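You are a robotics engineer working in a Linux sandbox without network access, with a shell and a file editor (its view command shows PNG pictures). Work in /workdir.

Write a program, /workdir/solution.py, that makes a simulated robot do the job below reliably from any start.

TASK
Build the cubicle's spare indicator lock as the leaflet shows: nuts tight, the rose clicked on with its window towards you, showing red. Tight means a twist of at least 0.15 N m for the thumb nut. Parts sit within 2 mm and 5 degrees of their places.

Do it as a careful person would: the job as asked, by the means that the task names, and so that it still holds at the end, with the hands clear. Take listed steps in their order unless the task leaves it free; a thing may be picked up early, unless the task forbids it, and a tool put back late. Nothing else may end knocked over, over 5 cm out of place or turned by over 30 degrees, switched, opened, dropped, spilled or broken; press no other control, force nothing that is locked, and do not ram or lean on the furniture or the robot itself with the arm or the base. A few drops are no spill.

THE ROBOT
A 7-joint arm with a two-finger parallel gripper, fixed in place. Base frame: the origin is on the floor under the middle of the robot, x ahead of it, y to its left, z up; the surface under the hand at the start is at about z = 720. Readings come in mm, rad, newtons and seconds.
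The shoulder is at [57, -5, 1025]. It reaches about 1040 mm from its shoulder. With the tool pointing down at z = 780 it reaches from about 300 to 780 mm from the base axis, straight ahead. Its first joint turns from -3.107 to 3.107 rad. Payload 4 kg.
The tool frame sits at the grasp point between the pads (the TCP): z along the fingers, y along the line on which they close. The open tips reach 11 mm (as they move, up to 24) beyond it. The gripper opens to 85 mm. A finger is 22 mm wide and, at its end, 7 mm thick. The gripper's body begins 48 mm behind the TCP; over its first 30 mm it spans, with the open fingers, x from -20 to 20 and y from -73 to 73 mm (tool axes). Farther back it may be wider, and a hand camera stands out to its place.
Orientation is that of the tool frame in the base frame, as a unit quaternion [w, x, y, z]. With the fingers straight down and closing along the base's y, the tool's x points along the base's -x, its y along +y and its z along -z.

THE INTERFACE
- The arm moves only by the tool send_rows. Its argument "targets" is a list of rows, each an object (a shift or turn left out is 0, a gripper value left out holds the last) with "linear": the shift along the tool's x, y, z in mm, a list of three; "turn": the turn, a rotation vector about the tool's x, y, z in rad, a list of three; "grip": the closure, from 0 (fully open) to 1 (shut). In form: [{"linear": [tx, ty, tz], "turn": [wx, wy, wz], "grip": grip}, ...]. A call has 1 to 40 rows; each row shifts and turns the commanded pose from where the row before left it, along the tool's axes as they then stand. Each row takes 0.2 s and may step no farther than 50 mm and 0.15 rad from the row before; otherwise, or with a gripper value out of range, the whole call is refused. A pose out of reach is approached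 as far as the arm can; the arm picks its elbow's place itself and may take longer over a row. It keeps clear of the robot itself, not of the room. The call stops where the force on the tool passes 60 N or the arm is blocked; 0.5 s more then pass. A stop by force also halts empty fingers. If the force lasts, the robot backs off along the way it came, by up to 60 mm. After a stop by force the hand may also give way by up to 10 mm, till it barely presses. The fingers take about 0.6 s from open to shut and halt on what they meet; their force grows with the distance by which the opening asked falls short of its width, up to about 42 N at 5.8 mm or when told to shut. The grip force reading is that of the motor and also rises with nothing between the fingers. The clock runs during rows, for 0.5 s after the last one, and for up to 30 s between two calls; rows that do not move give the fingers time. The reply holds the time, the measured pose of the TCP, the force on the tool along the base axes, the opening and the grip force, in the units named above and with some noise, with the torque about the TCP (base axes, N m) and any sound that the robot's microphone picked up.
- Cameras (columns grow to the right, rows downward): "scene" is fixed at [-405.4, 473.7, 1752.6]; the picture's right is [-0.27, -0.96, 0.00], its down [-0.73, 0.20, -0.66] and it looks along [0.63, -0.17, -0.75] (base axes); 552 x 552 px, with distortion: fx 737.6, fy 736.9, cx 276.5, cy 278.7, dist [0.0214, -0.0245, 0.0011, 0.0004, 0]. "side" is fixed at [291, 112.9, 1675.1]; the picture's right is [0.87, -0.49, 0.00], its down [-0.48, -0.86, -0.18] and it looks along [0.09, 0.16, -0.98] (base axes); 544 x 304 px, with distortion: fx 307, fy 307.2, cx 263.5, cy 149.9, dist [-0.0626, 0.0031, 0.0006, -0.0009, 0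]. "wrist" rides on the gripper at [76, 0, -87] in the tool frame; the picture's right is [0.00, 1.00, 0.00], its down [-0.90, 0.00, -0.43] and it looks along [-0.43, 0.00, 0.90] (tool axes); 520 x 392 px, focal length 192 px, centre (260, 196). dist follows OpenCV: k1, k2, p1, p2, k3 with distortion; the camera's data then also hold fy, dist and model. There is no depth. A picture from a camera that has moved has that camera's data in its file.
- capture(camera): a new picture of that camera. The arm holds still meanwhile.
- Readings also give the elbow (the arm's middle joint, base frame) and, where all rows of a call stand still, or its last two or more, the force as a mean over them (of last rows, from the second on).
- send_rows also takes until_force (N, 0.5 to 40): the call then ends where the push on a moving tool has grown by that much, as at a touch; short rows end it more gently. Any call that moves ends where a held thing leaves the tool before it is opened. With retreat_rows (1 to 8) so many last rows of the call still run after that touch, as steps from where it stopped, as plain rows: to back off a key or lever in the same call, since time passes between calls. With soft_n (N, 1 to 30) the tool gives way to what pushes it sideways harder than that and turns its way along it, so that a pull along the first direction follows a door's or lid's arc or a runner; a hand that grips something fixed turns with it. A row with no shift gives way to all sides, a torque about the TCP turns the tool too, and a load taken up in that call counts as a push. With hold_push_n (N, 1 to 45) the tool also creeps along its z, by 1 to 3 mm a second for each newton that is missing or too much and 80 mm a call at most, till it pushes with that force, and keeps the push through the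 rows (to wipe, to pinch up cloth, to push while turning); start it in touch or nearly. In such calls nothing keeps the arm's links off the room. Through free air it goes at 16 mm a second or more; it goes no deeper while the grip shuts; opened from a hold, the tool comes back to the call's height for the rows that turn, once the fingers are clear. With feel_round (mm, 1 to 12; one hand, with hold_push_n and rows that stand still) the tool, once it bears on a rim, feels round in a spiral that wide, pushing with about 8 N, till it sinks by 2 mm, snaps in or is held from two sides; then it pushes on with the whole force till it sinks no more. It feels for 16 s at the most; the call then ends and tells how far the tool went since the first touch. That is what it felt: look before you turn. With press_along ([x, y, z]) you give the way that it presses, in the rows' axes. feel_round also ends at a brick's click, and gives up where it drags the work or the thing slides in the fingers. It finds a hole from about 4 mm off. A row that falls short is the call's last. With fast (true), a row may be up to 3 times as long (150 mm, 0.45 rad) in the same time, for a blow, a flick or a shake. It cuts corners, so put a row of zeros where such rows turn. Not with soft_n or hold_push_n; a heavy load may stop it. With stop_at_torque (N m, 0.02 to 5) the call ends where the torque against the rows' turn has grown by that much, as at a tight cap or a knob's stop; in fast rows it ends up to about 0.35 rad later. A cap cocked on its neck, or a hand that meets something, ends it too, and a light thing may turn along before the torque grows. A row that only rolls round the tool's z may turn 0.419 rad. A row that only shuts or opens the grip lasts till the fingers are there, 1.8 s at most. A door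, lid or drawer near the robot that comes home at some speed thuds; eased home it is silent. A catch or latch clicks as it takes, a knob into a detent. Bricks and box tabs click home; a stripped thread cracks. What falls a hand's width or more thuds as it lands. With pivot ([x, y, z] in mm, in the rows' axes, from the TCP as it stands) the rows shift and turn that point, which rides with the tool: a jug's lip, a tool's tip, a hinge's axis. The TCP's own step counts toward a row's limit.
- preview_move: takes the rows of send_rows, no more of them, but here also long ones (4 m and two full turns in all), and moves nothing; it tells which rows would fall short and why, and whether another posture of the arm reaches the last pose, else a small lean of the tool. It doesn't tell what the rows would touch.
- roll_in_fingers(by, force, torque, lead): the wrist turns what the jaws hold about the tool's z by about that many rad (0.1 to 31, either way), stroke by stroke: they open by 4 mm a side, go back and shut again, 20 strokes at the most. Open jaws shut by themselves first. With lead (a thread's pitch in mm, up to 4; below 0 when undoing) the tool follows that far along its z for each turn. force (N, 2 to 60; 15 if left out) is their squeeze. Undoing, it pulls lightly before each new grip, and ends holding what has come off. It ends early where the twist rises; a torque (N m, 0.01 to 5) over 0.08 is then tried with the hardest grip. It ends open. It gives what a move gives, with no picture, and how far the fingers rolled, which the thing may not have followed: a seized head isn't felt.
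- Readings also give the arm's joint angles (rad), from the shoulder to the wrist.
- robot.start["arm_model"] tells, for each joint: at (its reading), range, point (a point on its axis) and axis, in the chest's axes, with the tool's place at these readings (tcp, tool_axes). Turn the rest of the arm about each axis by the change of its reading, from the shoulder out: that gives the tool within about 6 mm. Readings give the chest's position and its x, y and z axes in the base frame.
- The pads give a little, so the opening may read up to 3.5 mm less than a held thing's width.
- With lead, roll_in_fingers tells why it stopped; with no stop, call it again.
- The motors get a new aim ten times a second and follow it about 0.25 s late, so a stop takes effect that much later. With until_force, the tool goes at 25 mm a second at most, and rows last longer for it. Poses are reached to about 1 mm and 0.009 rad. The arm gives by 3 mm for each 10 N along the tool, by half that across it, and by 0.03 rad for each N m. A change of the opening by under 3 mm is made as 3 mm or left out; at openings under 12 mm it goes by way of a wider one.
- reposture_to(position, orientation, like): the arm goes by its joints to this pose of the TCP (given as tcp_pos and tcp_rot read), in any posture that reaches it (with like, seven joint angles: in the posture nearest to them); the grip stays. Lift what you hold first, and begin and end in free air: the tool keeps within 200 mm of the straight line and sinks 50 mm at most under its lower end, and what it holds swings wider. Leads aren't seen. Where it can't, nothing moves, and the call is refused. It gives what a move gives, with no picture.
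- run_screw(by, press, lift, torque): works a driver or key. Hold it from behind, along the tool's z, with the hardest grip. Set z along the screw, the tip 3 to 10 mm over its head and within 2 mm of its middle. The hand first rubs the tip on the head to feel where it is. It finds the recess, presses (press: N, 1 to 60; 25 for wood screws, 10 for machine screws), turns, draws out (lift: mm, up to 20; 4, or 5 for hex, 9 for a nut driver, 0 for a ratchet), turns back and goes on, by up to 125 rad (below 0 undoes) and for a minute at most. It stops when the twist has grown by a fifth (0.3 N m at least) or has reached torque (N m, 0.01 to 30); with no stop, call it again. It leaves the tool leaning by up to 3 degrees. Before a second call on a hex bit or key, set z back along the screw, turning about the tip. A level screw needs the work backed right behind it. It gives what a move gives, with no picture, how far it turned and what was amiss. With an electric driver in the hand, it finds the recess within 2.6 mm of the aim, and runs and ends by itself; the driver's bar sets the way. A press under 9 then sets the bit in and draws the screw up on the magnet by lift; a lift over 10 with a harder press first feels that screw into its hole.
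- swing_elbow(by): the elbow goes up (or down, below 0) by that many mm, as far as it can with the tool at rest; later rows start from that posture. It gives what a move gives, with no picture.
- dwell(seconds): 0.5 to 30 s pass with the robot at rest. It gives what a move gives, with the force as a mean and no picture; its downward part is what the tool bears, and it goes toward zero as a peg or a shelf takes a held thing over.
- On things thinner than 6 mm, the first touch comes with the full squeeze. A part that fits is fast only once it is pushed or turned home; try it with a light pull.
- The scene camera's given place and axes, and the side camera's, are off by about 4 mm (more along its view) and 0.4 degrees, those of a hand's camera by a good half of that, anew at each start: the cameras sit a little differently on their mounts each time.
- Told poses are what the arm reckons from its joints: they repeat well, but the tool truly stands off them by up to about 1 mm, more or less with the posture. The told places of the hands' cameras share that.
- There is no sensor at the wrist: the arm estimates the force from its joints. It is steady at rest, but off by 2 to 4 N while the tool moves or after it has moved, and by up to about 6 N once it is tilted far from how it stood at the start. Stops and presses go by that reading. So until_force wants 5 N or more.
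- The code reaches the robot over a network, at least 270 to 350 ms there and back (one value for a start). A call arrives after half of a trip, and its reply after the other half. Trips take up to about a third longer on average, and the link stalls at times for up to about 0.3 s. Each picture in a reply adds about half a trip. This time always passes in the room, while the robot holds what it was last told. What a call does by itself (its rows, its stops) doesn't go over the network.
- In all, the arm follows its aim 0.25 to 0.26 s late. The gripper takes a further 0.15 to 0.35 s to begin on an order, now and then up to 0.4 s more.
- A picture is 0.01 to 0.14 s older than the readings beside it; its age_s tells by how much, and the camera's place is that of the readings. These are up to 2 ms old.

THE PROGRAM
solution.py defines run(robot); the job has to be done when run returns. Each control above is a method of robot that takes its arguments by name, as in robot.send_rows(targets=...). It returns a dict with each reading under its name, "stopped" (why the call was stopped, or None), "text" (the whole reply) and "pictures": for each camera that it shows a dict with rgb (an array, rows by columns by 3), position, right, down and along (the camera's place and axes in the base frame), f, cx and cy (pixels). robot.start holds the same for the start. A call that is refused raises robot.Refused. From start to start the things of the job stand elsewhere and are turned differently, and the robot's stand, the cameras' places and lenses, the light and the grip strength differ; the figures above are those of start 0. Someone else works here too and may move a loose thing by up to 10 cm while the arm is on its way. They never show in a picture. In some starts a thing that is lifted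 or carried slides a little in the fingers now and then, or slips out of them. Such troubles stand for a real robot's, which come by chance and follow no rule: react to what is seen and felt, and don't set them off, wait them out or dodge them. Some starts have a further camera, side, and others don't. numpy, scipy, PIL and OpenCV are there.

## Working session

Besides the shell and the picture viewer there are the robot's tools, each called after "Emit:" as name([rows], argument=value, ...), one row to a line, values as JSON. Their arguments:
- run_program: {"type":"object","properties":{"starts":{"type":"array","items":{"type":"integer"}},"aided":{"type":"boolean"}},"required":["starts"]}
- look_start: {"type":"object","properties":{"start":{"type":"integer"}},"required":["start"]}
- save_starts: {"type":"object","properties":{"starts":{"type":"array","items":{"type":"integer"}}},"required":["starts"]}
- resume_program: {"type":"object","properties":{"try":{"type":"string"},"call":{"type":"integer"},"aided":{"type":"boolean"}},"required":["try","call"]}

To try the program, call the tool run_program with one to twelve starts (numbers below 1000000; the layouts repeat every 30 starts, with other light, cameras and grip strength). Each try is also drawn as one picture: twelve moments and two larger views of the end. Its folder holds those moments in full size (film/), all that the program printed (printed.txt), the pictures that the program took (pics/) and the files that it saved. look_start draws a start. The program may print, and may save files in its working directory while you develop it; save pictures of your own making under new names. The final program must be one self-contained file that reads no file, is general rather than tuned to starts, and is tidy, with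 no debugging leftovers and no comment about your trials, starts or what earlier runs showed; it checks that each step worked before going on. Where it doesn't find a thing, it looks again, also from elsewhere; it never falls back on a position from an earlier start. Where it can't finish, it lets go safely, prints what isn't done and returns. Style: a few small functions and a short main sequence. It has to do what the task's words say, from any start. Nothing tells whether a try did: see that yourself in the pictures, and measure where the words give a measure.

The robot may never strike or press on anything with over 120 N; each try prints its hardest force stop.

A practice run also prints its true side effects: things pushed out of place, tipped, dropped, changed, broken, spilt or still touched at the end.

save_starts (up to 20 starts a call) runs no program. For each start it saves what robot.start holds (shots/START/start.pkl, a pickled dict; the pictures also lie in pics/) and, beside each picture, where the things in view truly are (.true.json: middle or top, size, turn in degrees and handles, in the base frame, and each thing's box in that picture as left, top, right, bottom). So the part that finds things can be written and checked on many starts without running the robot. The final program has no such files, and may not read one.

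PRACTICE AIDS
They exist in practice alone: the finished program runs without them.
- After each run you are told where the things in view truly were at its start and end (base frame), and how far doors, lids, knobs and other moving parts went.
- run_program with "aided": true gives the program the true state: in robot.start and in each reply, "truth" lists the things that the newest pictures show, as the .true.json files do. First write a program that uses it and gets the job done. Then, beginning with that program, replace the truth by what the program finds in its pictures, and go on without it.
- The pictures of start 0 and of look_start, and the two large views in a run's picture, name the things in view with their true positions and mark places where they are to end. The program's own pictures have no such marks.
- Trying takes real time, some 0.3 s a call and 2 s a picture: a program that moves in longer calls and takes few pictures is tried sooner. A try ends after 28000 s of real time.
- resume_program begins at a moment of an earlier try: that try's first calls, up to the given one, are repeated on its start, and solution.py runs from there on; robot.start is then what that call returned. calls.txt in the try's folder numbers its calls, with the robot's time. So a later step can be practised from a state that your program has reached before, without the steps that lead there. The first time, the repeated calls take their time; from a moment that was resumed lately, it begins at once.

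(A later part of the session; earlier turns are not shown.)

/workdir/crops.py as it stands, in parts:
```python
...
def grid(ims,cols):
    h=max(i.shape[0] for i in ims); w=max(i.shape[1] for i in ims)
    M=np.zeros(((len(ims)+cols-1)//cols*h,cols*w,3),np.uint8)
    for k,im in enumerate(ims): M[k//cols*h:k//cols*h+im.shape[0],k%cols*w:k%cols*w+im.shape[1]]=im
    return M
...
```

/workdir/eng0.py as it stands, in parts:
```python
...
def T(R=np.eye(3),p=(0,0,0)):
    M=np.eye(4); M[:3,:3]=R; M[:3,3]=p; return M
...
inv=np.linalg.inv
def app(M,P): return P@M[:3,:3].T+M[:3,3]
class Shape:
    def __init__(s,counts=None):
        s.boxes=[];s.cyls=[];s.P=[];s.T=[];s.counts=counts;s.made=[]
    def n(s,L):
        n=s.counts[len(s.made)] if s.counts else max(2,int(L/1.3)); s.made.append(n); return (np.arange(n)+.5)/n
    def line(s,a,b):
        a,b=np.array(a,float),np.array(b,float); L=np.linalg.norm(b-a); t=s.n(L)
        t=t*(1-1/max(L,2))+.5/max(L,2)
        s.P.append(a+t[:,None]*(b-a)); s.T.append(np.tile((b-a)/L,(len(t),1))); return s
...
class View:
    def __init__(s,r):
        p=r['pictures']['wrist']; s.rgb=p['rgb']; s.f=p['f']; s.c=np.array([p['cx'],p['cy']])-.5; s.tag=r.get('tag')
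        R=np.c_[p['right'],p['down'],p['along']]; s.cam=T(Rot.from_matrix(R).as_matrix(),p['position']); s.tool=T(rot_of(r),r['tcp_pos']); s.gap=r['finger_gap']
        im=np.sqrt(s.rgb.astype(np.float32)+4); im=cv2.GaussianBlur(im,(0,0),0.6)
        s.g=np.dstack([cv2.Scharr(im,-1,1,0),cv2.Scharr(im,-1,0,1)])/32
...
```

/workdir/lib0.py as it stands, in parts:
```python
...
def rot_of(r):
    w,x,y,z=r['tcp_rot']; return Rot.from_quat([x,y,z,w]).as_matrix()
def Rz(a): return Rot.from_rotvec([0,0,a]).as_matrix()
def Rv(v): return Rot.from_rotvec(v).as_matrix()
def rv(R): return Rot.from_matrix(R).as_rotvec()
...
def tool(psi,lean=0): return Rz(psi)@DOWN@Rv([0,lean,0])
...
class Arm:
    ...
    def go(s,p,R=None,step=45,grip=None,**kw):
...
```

View /workdir/v/a.png

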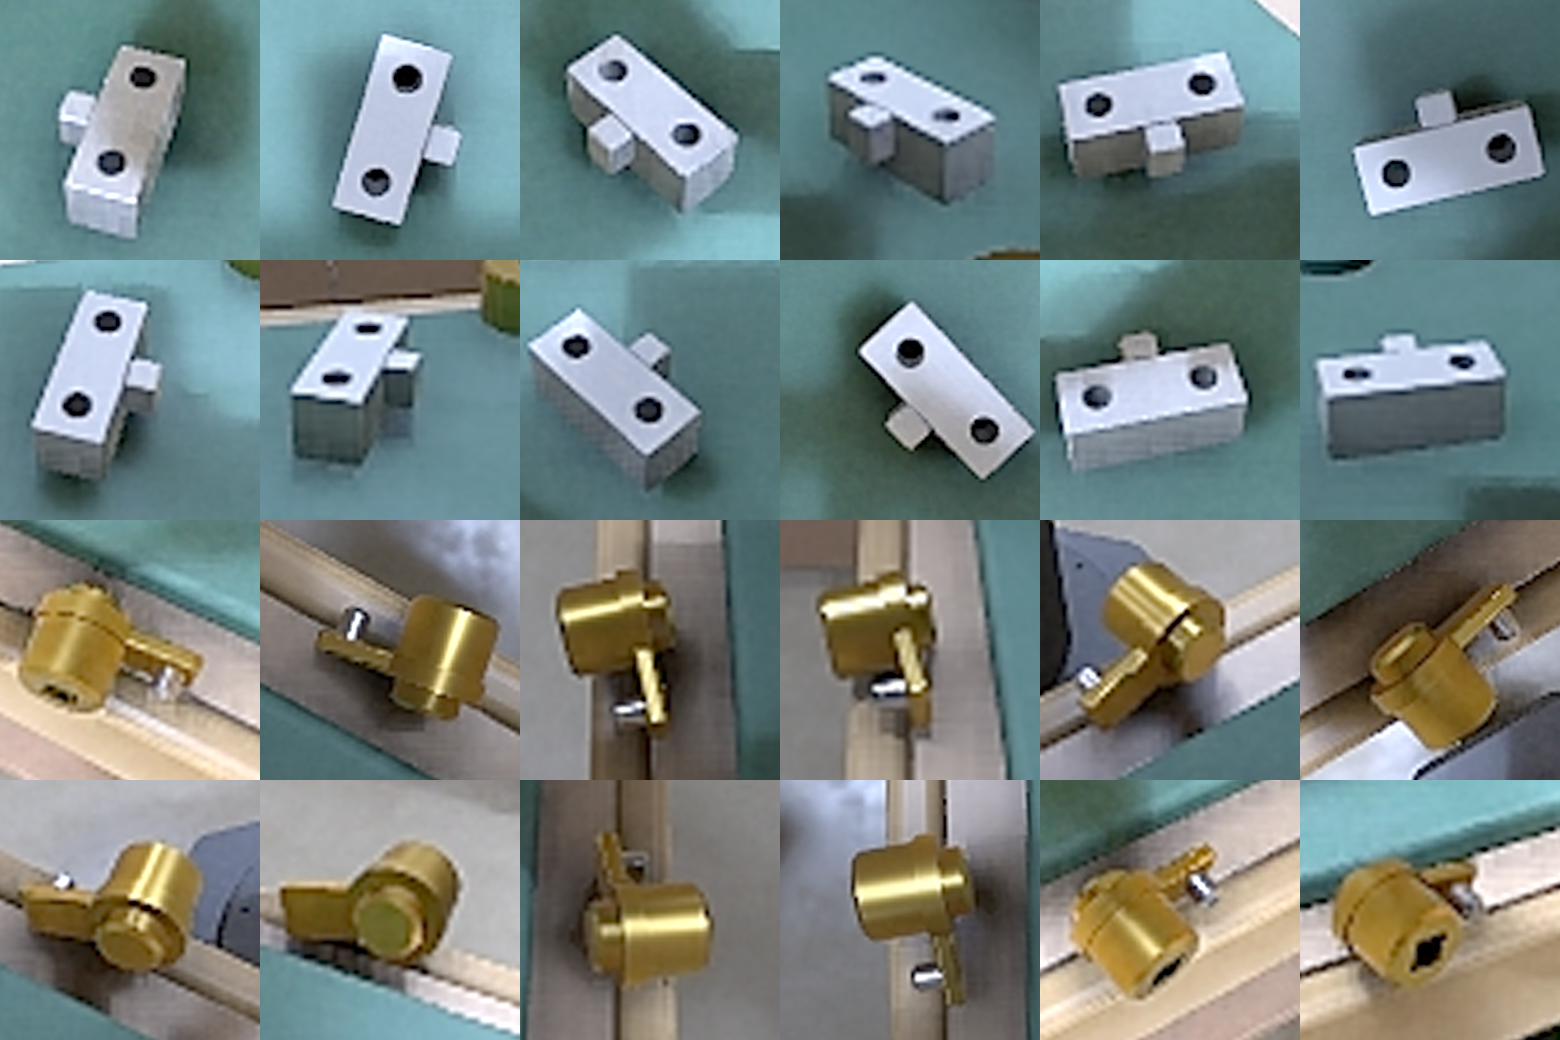

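View /workdir/v/b.png

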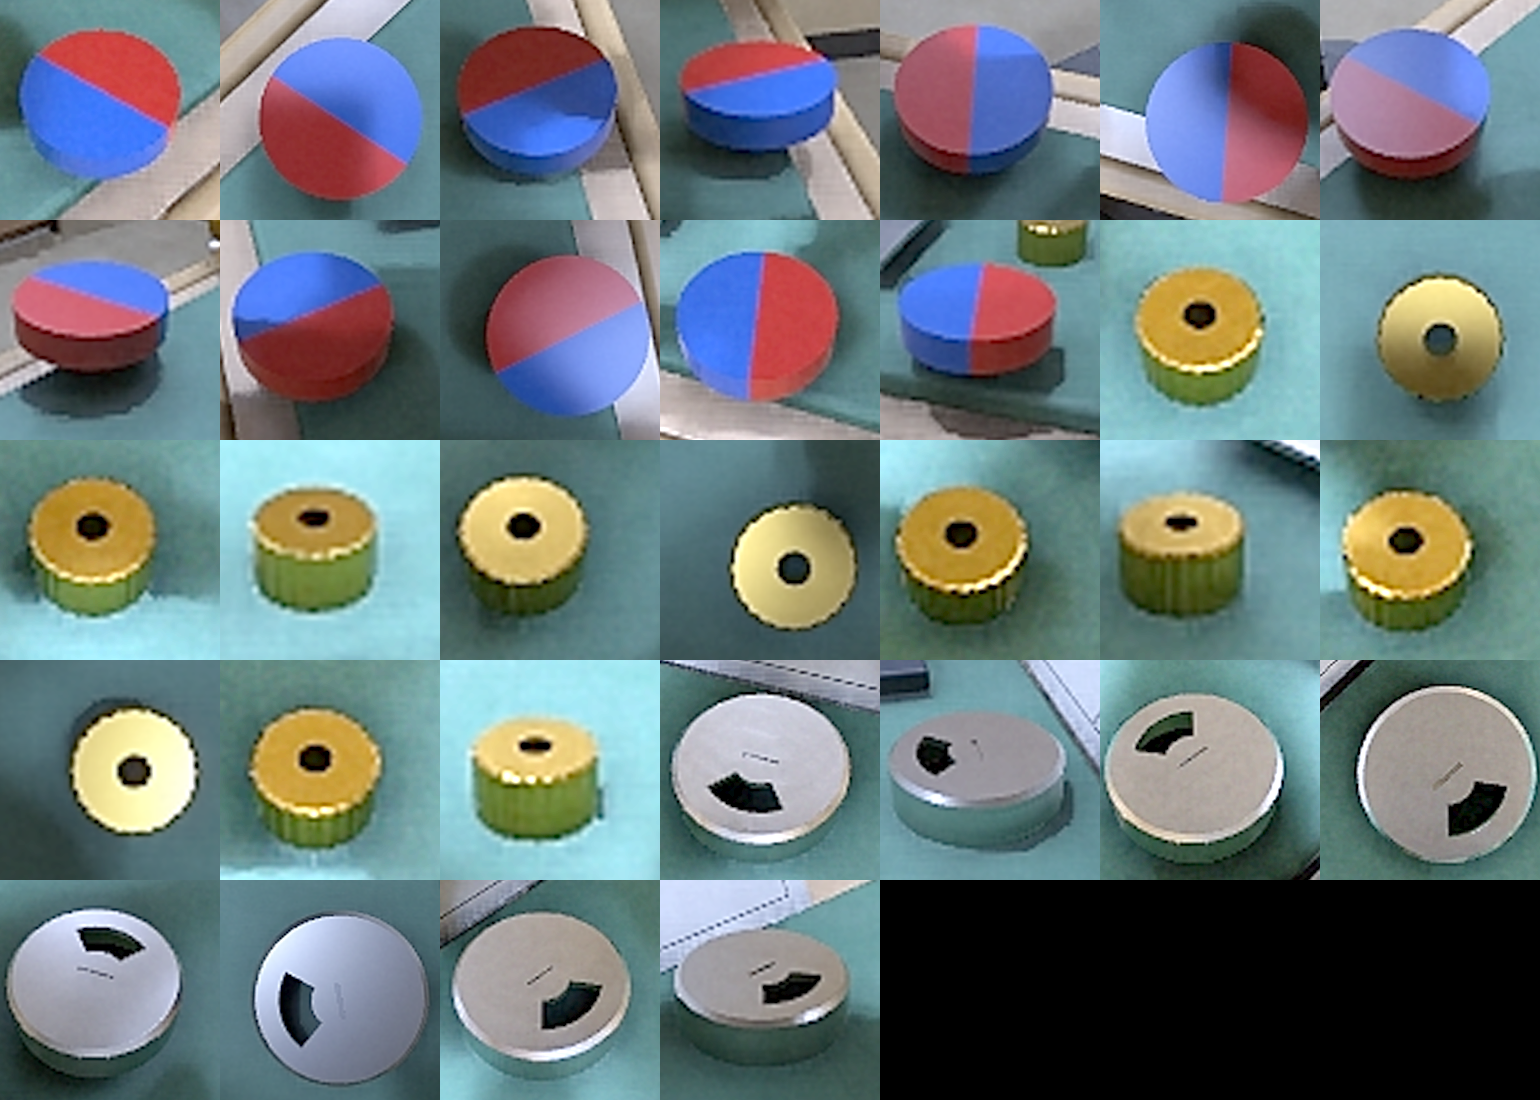

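```bash
cd /workdir; python3 - <<'E'
from eng0 import *
print({k:(v if k!='pictures' else 0) for k,v in pickle.load(open('runs/006_start6/log.pkl','rb'))[0].items()})
Ms=[]
for s in range(30):
    r=pickle.load(open(f'shots/{s}/start.pkl','rb')); v=View(r); Ms.append(inv(v.tool)@v.cam)
Ms=np.array(Ms); print(Ms.mean(0).round(4)); print(Ms.std(0).round(4))
E
sed -i "s/s.tool=T(rot_of(r),r\['tcp_pos'\]); s.gap=r\['finger_gap'\]/s.tool=s.cam@inv(MOUNT); s.gap=r.get('finger_gap',85)/" eng0.py
sed -i "s/^class Shape:/MOUNT=T(np.array([[0,-.9026,-.4305],[1,0,0],[0,-.4305,.9026]]),[75.3,0,-86.5])\nclass Shape:/" eng0.py
time python3 geo.py
```

```text
{'stopped': None, 'text': 'taken', 'taken': '', 'truth': [{'name': 'click block', 'centre': [247.0, 411.0, 735.0], 'size': [18.0, 30.0, 13.0], 'yaw': 109.0, 'tilt': 0, 'foot_top_z': [729.0, 742.0]}, {'name': 'crank hub', 'centre': [321.0, 254.0, 727.0], 'size': [30.0, 18.0, 19.0], 'yaw': -34.0, 'tilt': 97, 'foot_top_z': [715.0, 740.0]}, {'name': 'sliding latch bar', 'centre': [352.0, 506.0, 736.0], 'size': [82.0, 20.0, 14.0], 'yaw': -86.0, 'tilt': 0, 'foot_top_z': [729.0, 742.0]}, {'name': 'cover plate', 'centre': [368.0, 318.0, 739.0], 'size': [130.0, 56.0, 5.0], 'yaw': -45.0, 'tilt': 0, 'foot_top_z': [737.0, 742.0]}, {'name': 'red and blue indicator disc', 'centre': [401.0, 210.0, 738.0], 'size': [34.0, 34.0, 18.0], 'yaw': 58.0, 'tilt': 0, 'foot_top_z': [729.0, 747.0]}, {'name': 'thumb nut', 'centre': [195.0, 416.0, 735.0], 'size': [20.0, 21.0, 12.0], 'yaw': -132.0, 'tilt': 0, 'foot_top_z': [729.0, 741.0]}, {'name': 'thumb nut', 'centre': [448.0, 255.0, 735.0], 'size': [20.0, 21.0, 12.0], 'yaw': 101.0, 'tilt': 0, 'foot_top_z': [729.0, 741.0]}, {'name': 'window rose', 'centre': [593.0, 336.0, 736.0], 'size': [48.0, 48.0, 14.0],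 'yaw': -47.0, 'tilt': 0, 'foot_top_z': [729.0, 743.0]}, {'name': 'green work board', 'centre': [421.0, 371.0, 730.0], 'size': [580.0, 270.0, 21.0], 'yaw': -45.0, 'tilt': 0, 'foot_top_z': [720.0, 741.0]}, {'name': 'lock case', 'centre': [456.0, 407.0, 750.0], 'size': [170.0, 86.0, 42.0], 'yaw': -45.0, 'tilt': 0, 'foot_top_z': [729.0, 771.0]}, {'name': 'lock leaflet', 'centre': [587.0, 537.0, 853.0], 'size': [420.0, 193.0, 265.0], 'yaw': -45.0, 'tilt': 0, 'foot_top_z': [720.0, 985.0]}], 'pictures': 0, 'tag': 'block'}
[[ 3.00000e-04 -9.02700e-01 -4.30200e-01  7.57529e+01]
 [ 1.00000e+00  1.00000e-04  3.00000e-04 -2.55400e-01]
 [-2.00000e-04 -4.30200e-01  9.02700e-01 -8.66422e+01]
 [ 0.00000e+00  0.00000e+00  0.00000e+00  1.00000e+00]]
[[1.100e-03 4.000e-04 9.000e-04 5.603e-01]
 [0.000e+00 1.100e-03 8.000e-04 9.210e-01]
 [8.000e-04 9.000e-04 4.000e-04 1.621e-01]
 [0.000e+00 0.000e+00 0.000e+00 0.000e+00]]
rms 0.218 he [-2.62  0.9  -2.77] [ 0.432 -0.255 -0.046] -0.0041
rms 0.223 he [-2.73  0.7  -2.61] [ 0.398 -0.207  0.013] -0.0038
block [247.26 407.58 728.58] [  0.    -0.   109.09] {'w': 5.91, 'l': 14.9, 'h': 12.58, 'nx': 11.25, 'nw': 2.84, 'nz0': 4.66, 'nz1': 12.44, 'hy': 9.0, 'hr': 2.26, 'hx': 0.02}
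nut [448.29 253.51 727.88] [-0. -0.  0.] {'r': 9.99, 'h': 12.06, 'hr': 2.6}
disc [400.95 209.02 728.38] [ 0.    0.   58.09] {'r': 16.99, 'z0': 9.97, 'h': 18.03}
rose [593.23 334.87 728.19] [ -0.    -0.   -46.61] {'r': 24.0, 'h': 14.54, 'r2': 22.52, 'h2': 12.77, 'w0': 7.64, 'w1': 16.22, 'wa': 13.03}
bar [352.07 504.83 729.12] [  0.     0.   -85.61] {'x1': 40.94, 'x0': -22.06, 'xh': -41.27, 'w': 7.79, 'h': 12.16, 'hw': 10.0, 'hz0': 7.86, 'hz1': 12.38, 's0': -38.36, 's1': -32.24, 'sw': 5.97}
cover [367.62 317.14 738.06] [ -0.   0. -45.] {'l': 65.08, 'w': 28.0, 't': 0.07, 'cx': -14.0, 'r0': 8.5, 'r1': 18.17, 'r2': 20.61, 'h': 2.38, 'sx': 53.0, 'sy': 16.01, 'sr': 2.88}
case [455.98 405.59 730.98] [  0.     0.   -45.02] {'bl': 84.84, 'bw': 42.84, 'bh': 7.34, 'l': 64.87, 'w': 27.93, 't': 2.79, 'fl': 11.37, 'h': 25.01, 'gw': 8.6, 'rx': -14.13, 'r0': 6.32, 'r1': 10.01, 'rh': 14.99, 'px': -36.03, 'py': 8.99, 'pr': 2.04, 'ph': 18.33, 'sx': 52.99, 'sy': 16.04, 'sr': 4.45, 'sh': 25.39, 'tr': 2.52, 'th': 42.0, 'g0': 21.96, 'g1': 27.83, 'gy0': 8.44, 'gy1': 11.79, 'gh': 17.26}
real	0m30.746s
user	0m36.080s
sys	0m3.150s
```

View /workdir/v/b.png

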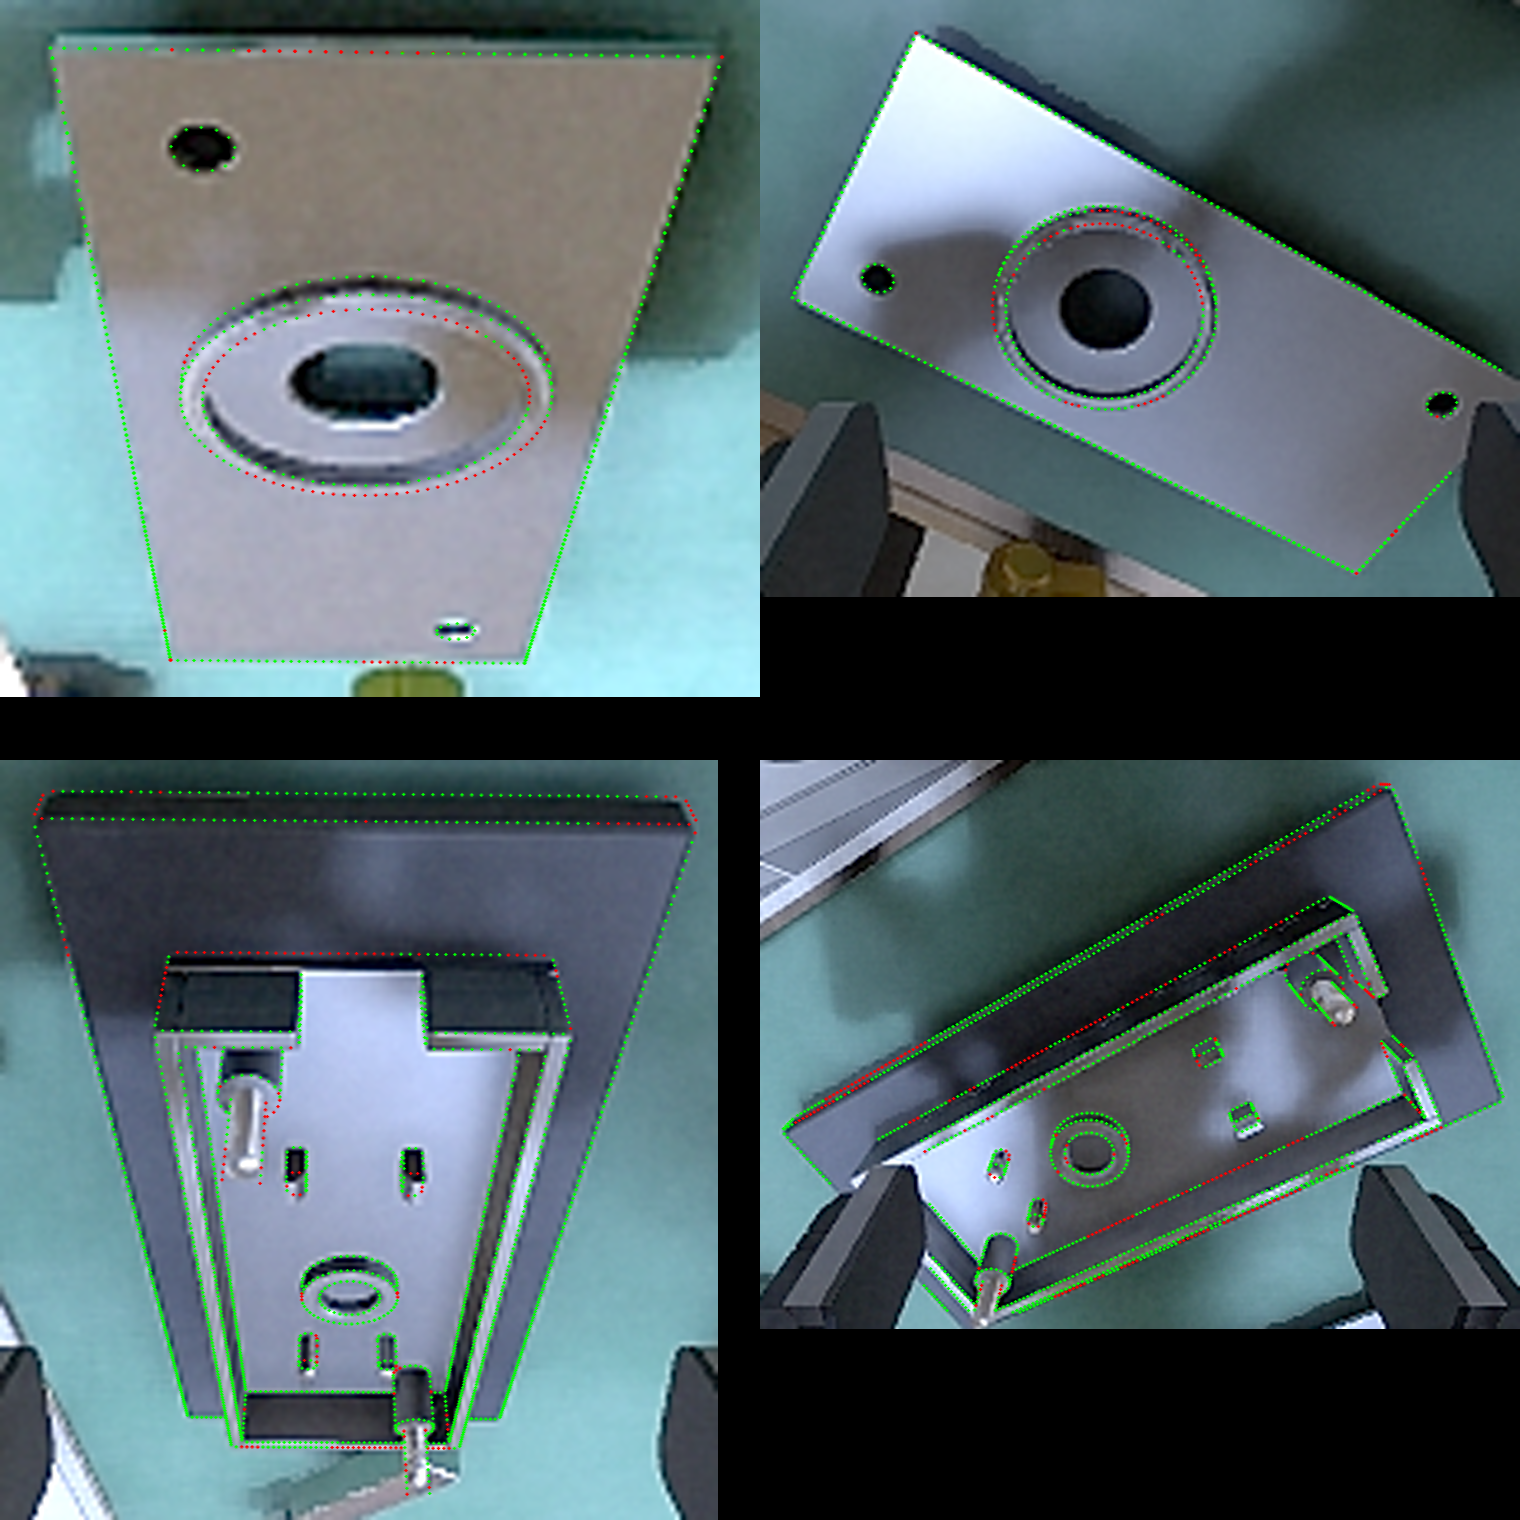

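```bash
cd /workdir; cat > body.py <<'E'
def run(robot):
    a=Arm(robot)
    o=np.array([421.,301,0]); B=Rz(np.radians(-45))
    W=lambda u,v,z: o+B@np.array([u,v,z])
    R0=tool(np.radians(-45))
    P=W(-170,-85,790)
    a.go(P+[0,0,60],R0); a.go(P)
    def snap(tag):
        r=a.snap(tag); r.update({k:a.last[k] for k in('tcp_pos','tcp_rot','finger_gap')})
    print('fine moves')
    for i in range(6):
        e=P-np.array(a.last['tcp_pos']); er=rv(R0@rot_of(a.last).T); print(e.round(2),np.degrees(er).round(2),a.last['force'])
        a.go(a.p+e,Rv(er)@a.R)
    for i in range(5):
        a.go(a.p+[.3,0,0]); print((np.array(a.last['tcp_pos'])-P).round(2),(a.p-P).round(2))
    for i in range(5):
        a.go(a.p+[-.3,0,-.3]); print((np.array(a.last['tcp_pos'])-P).round(2),(a.p-P).round(2))
    for i in range(3):
        r=robot.dwell(seconds=1); print((np.array(r['tcp_pos'])-P).round(2),r['force'])
    for g in (0,.2,.35,.5,.65,.75,.8,.85,1):
        a.last=robot.send_rows(targets=[{'grip':g}]); print('grip',g,a.last['finger_gap'],a.last['finger_force'],a.last['time']); snap(f'g{g}')
        if g in(.2,.5,.75,.85,1):
            a.go(W(-170,-85,757)); print(' before',a.last['tcp_pos'],a.last['force'])
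            r=robot.send_rows(targets=[{'linear':[0,0,1]}]*20,until_force=5); print(' touch',r['tcp_pos'],r['force'],r['stopped'],r['time'])
            r=robot.dwell(seconds=.5); print(' rest',r['tcp_pos'],r['force'])
            for k in range(3):
                r=robot.send_rows(targets=[{'linear':[0,0,1]},{},{},{}]); print(' push',r['tcp_pos'],r['force'],r['stopped'])
            a.p=np.array(r['tcp_pos']); a.R=rot_of(r); a.go(P)
    print(r['text'])
    print(robot.preview_move(targets=[{'linear':[0,600,0]}])['text'])
    pickle.dump(a.log,open('log.pkl','wb'))
E
cat lib0.py body.py > solution.py
```

```text
(no output)
```

Emit:
run_program(starts=[23])

```text
start 23: the program ran to its end; ended at 106 s after 75 calls; force stops 0; side effects: none; picture: runs/007_start23/film.png
truly, at the start (base frame, mm): click block middle [377.0, 479.0, 735.0], turned -135.0 degrees; crank hub middle [178.0, 436.0, 738.0], turned 14.0 degrees; sliding latch bar middle [315.0, 386.0, 736.0], turned 63.0 degrees; cover plate middle [368.0, 248.0, 739.0], turned -45.0 degrees; red and blue indicator disc middle [489.0, 45.0, 738.0], turned -89.0 degrees; thumb nut middle [431.0, 116.0, 735.0], turned -41.0 degrees; thumb nut middle [592.0, 251.0, 735.0], turned 78.0 degrees; window rose middle [634.0, 157.0, 736.0], turned -162.0 degrees; lock case middle [456.0, 336.0, 750.0], turned -45.0 degrees; green work board middle [421.0, 301.0, 730.0], turned -45.0 degrees; lock leaflet middle [587.0, 467.0, 853.0], turned -45.0 degrees
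truly, at the end (base frame, mm): click block middle [377.0, 479.0, 735.0], turned -135.0 degrees; crank hub middle [178.0, 436.0, 738.0], turned 14.0 degrees; sliding latch bar middle [315.0, 386.0, 736.0], turned 63.0 degrees; cover plate middle [368.0, 248.0, 739.0], turned -45.0 degrees; red and blue indicator disc middle [489.0, 45.0, 738.0], turned -89.0 degrees; thumb nut middle [431.0, 116.0, 735.0], turned -41.0 degrees; thumb nut middle [592.0, 251.0, 735.0], turned 78.0 degrees; window rose middle [634.0, 157.0, 736.0], turned -162.0 degrees; green work board middle [421.0, 301.0, 730.0], turned -45.0 degrees; lock case middle [456.0, 336.0, 750.0], turned -45.0 degrees; lock leaflet middle [587.0, 467.0, 853.0], turned -45.0 degrees
] [0.9, -0.8, -1.1]
 touch [241.0, 362.3, 753.1] [0.1, -0.2, 0.1] stopped in row 8: the force on the tool changed by as much as was asked; the commanded pose now lies on the row's line, as far along as the tool got 84.5
 rest [240.9, 362.3, 753.1] [-0.1, -0.2, -0.1]
 push [241.0, 362.4, 753.1] [-0.2, -0.5, 2.3] None
 push [241.0, 362.4, 753.1] [-0.5, -1.1, 4.7] None
 push [241.0, 362.4, 753.0] [-0.8, -1.5, 6.9] None
go [240.7 361.1 790. ] err [ 0.  -0.9 -3.2] rot [ 0.15  0.06 -0.  ] time: 91.9
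tcp_pos: [240.7, 360.2, 786.8]
tcp_rot: [-0.001, 0.924, -0.383, -0.002]
force: [0.1, -0.5, -0.7]
moment: [0.14, 0.25, -0.17]
finger_gap: 13.2
finger_force: 0.1
joint angles: [1.297, 0.627, 0.278, 2.002, -0.316, 0.553, -1.585]
elbow: [132.0, 237.0, 1365.1]
joints allow a turn about the tool's z of: [2.269, -6.109]
chest position: [-0.1, 0.2, 1024.7]
chest axes: [[1.0, 0.0, 0.0], [0.0, 1.0, 0.0], [0.0, 0.0, 1.0]]
grip 1 0.0 25.1 93.3
 before [240.9, 361.4, 757.0] [0.8, -1.7, -1.8]
 touch [241.1, 361.8, 752.7] [0.8, -0.7, -1.3] stopped in row 8: the force on the tool changed by as much as was asked; the commanded pose now lies on the row's line, as far along as the tool got 97.4
 rest [241.0, 361.8, 752.7] [0.7, -0.8, -1.5]
 push [241.0, 361.8, 752.7] [0.3, -1.0, 1.0] None
 push [241.0, 361.8, 752.7] [0.0, -1.6, 3.5] None
 push [241.0, 361.8, 752.7] [-0.4, -2.2, 5.6] None
go [240.7 361.1 790. ] err [ 0.1 -0.6 -2.8] rot [ 0.21 -0.09 -0.  ] time: 104.9
tcp_pos: [240.8, 360.5, 787.2]
tcp_rot: [-0.002, 0.924, -0.383, -0.001]
force: [-0.6, 0.0, -1.0]
moment: [-0.02, 0.13, 0.02]
finger_gap: 0.0
finger_force: 25.7
joint angles: [1.3, 0.625, 0.281, 2.002, -0.319, 0.553, -1.581]
elbow: [132.0, 237.1, 1365.0]
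joints allow a turn about the tool's z of: [2.269, -6.109]
chest position: [-0.1, 0.2, 1024.7]
chest axes: [[1.0, 0.0, 0.0], [0.0, 1.0, 0.0], [0.0, 0.0, 1.0]]
time: 103.8
tcp_pos: [241.0, 361.8, 752.7]
tcp_rot: [0.0, 0.924, -0.383, -0.001]
force: [-0.4, -2.2, 5.6]
mean force: [-0.22, -2.09, 5.73]
moment: [0.22, 0.12, 0.12]
finger_gap: 0.0
finger_force: 23.9
joint angles: [1.269, 0.705, 0.237, 2.011, -0.351, 0.464, -1.557]
elbow: [146.9, 259.9, 1344.0]
joints allow a turn about the tool's z of: [2.269, -6.109]
chest position: [-0.2, 0.1, 1024.7]
chest axes: [[1.0, 0.0, 0.0001], [0.0, 1.0, 0.0001], [-0.0001, -0.0001, 1.0]]
would fall short: row 1 (row 1: joint 4 at its end (1 is at the shoulder); short by 414.0 mm and 0.0 rad; another posture of the arm reaches the last pose)
```

```bash
cd /workdir; grep -v -E "^(tcp_|force|moment|finger|joint|elbow|chest|mean)" runs/007_start23/printed.txt | cut -c1-110 | head -75; python3 - <<'E'
from eng0 import *
from crops import grid
L=pickle.load(open('runs/007_start23/log.pkl','rb'))
for r in L[:4]:
    v=View(r); print((inv(T(rot_of(r),r['tcp_pos']))@v.cam)[:3].round(4).tolist())
cv2.imwrite('v/a.png',grid([(255*(L[i]['pictures']['wrist']['rgb'][...,::-1]/160).clip(0,1)**.5).astype(np.uint8) for i in(0,2,3,5,7,8)],3))
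E
```

```text
fine moves
[-0.51 -0.3   1.1 ] [-0.04 -0.11  0.03] [0.5, -0.9, -0.8]
[ 0.89 -0.3  -0.3 ] [-0.19 -0.17  0.03] [-0.2, -1.9, -0.9]
[-0.01  0.8  -0.1 ] [-0.08  0.41  0.03] [0.6, -0.8, -0.9]
[-0.31 -0.3   0.  ] [ 0.53 -0.22  0.03] [-0.1, 0.4, -0.3]
[-0.21  0.    0.1 ] [-0.04 -0.11  0.03] [-0.7, 0.6, -0.2]
[-0.51  0.1   0.  ] [0.03 0.36 0.03] [-0.3, 0.4, -0.4]
[-0.79  0.6   0.2 ] [-0.37  0.02  0.8 ]
[-0.79  0.6   0.2 ] [-0.07  0.02  0.8 ]
[0.21 0.2  0.2 ] [0.23 0.02 0.8 ]
[0.21 0.3  0.3 ] [0.53 0.02 0.8 ]
[0.21 0.3  0.3 ] [0.83 0.02 0.8 ]
[0.21 0.3  0.3 ] [0.53 0.02 0.5 ]
[ 0.31  0.3  -1.1 ] [0.23 0.02 0.2 ]
[ 0.31  0.4  -0.9 ] [-0.07  0.02 -0.1 ]
[-0.79  0.4  -0.9 ] [-0.37  0.02 -0.4 ]
[-0.69  0.4  -0.8 ] [-0.67  0.02 -0.7 ]
[-0.69  0.4  -0.8 ] [1.0, 1.0, 0.1]
[-0.69  0.4  -0.8 ] [1.0, 0.9, -0.1]
[-0.69  0.4  -0.8 ] [0.8, 0.9, -0.1]
grip 0 85.3 0.1 31.7
grip 0.2 68.0 0.1 33.7
 before [240.6, 360.8, 755.7] [-0.2, -1.6, -0.8]
 touch [240.8, 361.1, 745.4] [-0.3, -1.2, 1.7] stopped in row 14: the force on the tool changed by as much as 
 rest [240.9, 361.1, 745.5] [-0.3, -1.0, 1.4]
 push [241.0, 361.2, 745.4] [-0.4, -1.4, 3.5] None
 push [241.0, 361.2, 745.3] [-0.4, -1.7, 5.5] None
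 push [241.1, 361.3, 745.2] [1.0, -2.4, 7.9] None
go [240.7 361.1 790. ] err [-0.3 -0.6 -3.1] rot [ 0.15  0.06 -0.  ] time: 46.6
grip 0.35 55.1 0.1 48.1
grip 0.5 42.4 0.2 50.1
 before [240.3, 361.2, 757.1] [-0.7, -0.9, -0.6]
 touch [240.4, 361.6, 751.0] [0.0, -1.2, 0.2] stopped in row 10: the force on the tool changed by as much as w
 rest [240.4, 361.7, 751.1] [0.0, -1.5, -0.1]
 push [240.4, 361.7, 751.0] [-0.3, -1.7, 2.2] None
 push [240.5, 361.7, 750.9] [-0.4, -2.1, 4.5] None
 push [240.5, 361.8, 750.9] [-0.4, -2.5, 6.7] None
go [240.7 361.1 790. ] err [-0.3 -1.2 -3.2] rot [ 0.15  0.06 -0.  ] time: 62.1
grip 0.65 30.5 0.0 63.6
grip 0.75 21.3 0.1 65.6
 before [240.5, 361.8, 757.0] [1.2, -0.1, 0.2]
 touch [240.9, 361.7, 753.0] [-0.3, -0.5, 0.8] stopped in row 8: the force on the tool changed by as much as w
 rest [240.9, 361.7, 753.0] [-0.3, -0.6, 0.2]
 push [241.0, 361.7, 753.0] [-0.3, -0.6, 2.7] None
 push [241.0, 361.8, 753.0] [-0.7, -1.3, 5.2] None
 push [241.0, 361.8, 752.9] [-0.8, -1.8, 7.4] None
go [240.7 361.1 790. ] err [-0.5 -1.  -3.4] rot [ 0.15  0.06 -0.  ] time: 77.2
grip 0.8 17.3 0.2 78.7
grip 0.85 13.2 0.0 80.5
 before [241.4, 361.8, 757.3] [0.9, -0.8, -1.1]
 touch [241.0, 362.3, 753.1] [0.1, -0.2, 0.1] stopped in row 8: the force on the tool changed by as much as wa
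 rest [240.9, 362.3, 753.1] [-0.1, -0.2, -0.1]
 push [241.0, 362.4, 753.1] [-0.2, -0.5, 2.3] None
 push [241.0, 362.4, 753.1] [-0.5, -1.1, 4.7] None
 push [241.0, 362.4, 753.0] [-0.8, -1.5, 6.9] None
go [240.7 361.1 790. ] err [ 0.  -0.9 -3.2] rot [ 0.15  0.06 -0.  ] time: 91.9
grip 1 0.0 25.1 93.3
 before [240.9, 361.4, 757.0] [0.8, -1.7, -1.8]
 touch [241.1, 361.8, 752.7] [0.8, -0.7, -1.3] stopped in row 8: the force on the tool changed by as much as w
 rest [241.0, 361.8, 752.7] [0.7, -0.8, -1.5]
 push [241.0, 361.8, 752.7] [0.3, -1.0, 1.0] None
 push [241.0, 361.8, 752.7] [0.0, -1.6, 3.5] None
 push [241.0, 361.8, 752.7] [-0.4, -2.2, 5.6] None
go [240.7 361.1 790. ] err [ 0.1 -0.6 -2.8] rot [ 0.21 -0.09 -0.  ] time: 104.9
time: 103.8
would fall short: row 1 (row 1: joint 4 at its end (1 is at the shoulder); short by 414.0 mm and 0.0 rad; anot
[[-0.0004, -0.9029, -0.4298, 75.907], [1.0, -0.0001, -0.0007, 1.3678], [0.0005, -0.4298, 0.9029, -86.679]]
[[-0.0002, -0.9022, -0.4313, 75.9253], [1.0, -0.0001, -0.0003, 1.1602], [0.0002, -0.4313, 0.9022, -86.6395]]
[[-0.0001, -0.9024, -0.431, 76.0666], [1.0, -0.0001, 0.0001, 0.8773], [-0.0001, -0.431, 0.9024, -86.64]]
[[-0.0001, -0.9024, -0.431, 75.9961], [1.0, -0.0002, 0.0001, 0.9479], [-0.0001, -0.431, 0.9024, -86.5398]]
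```

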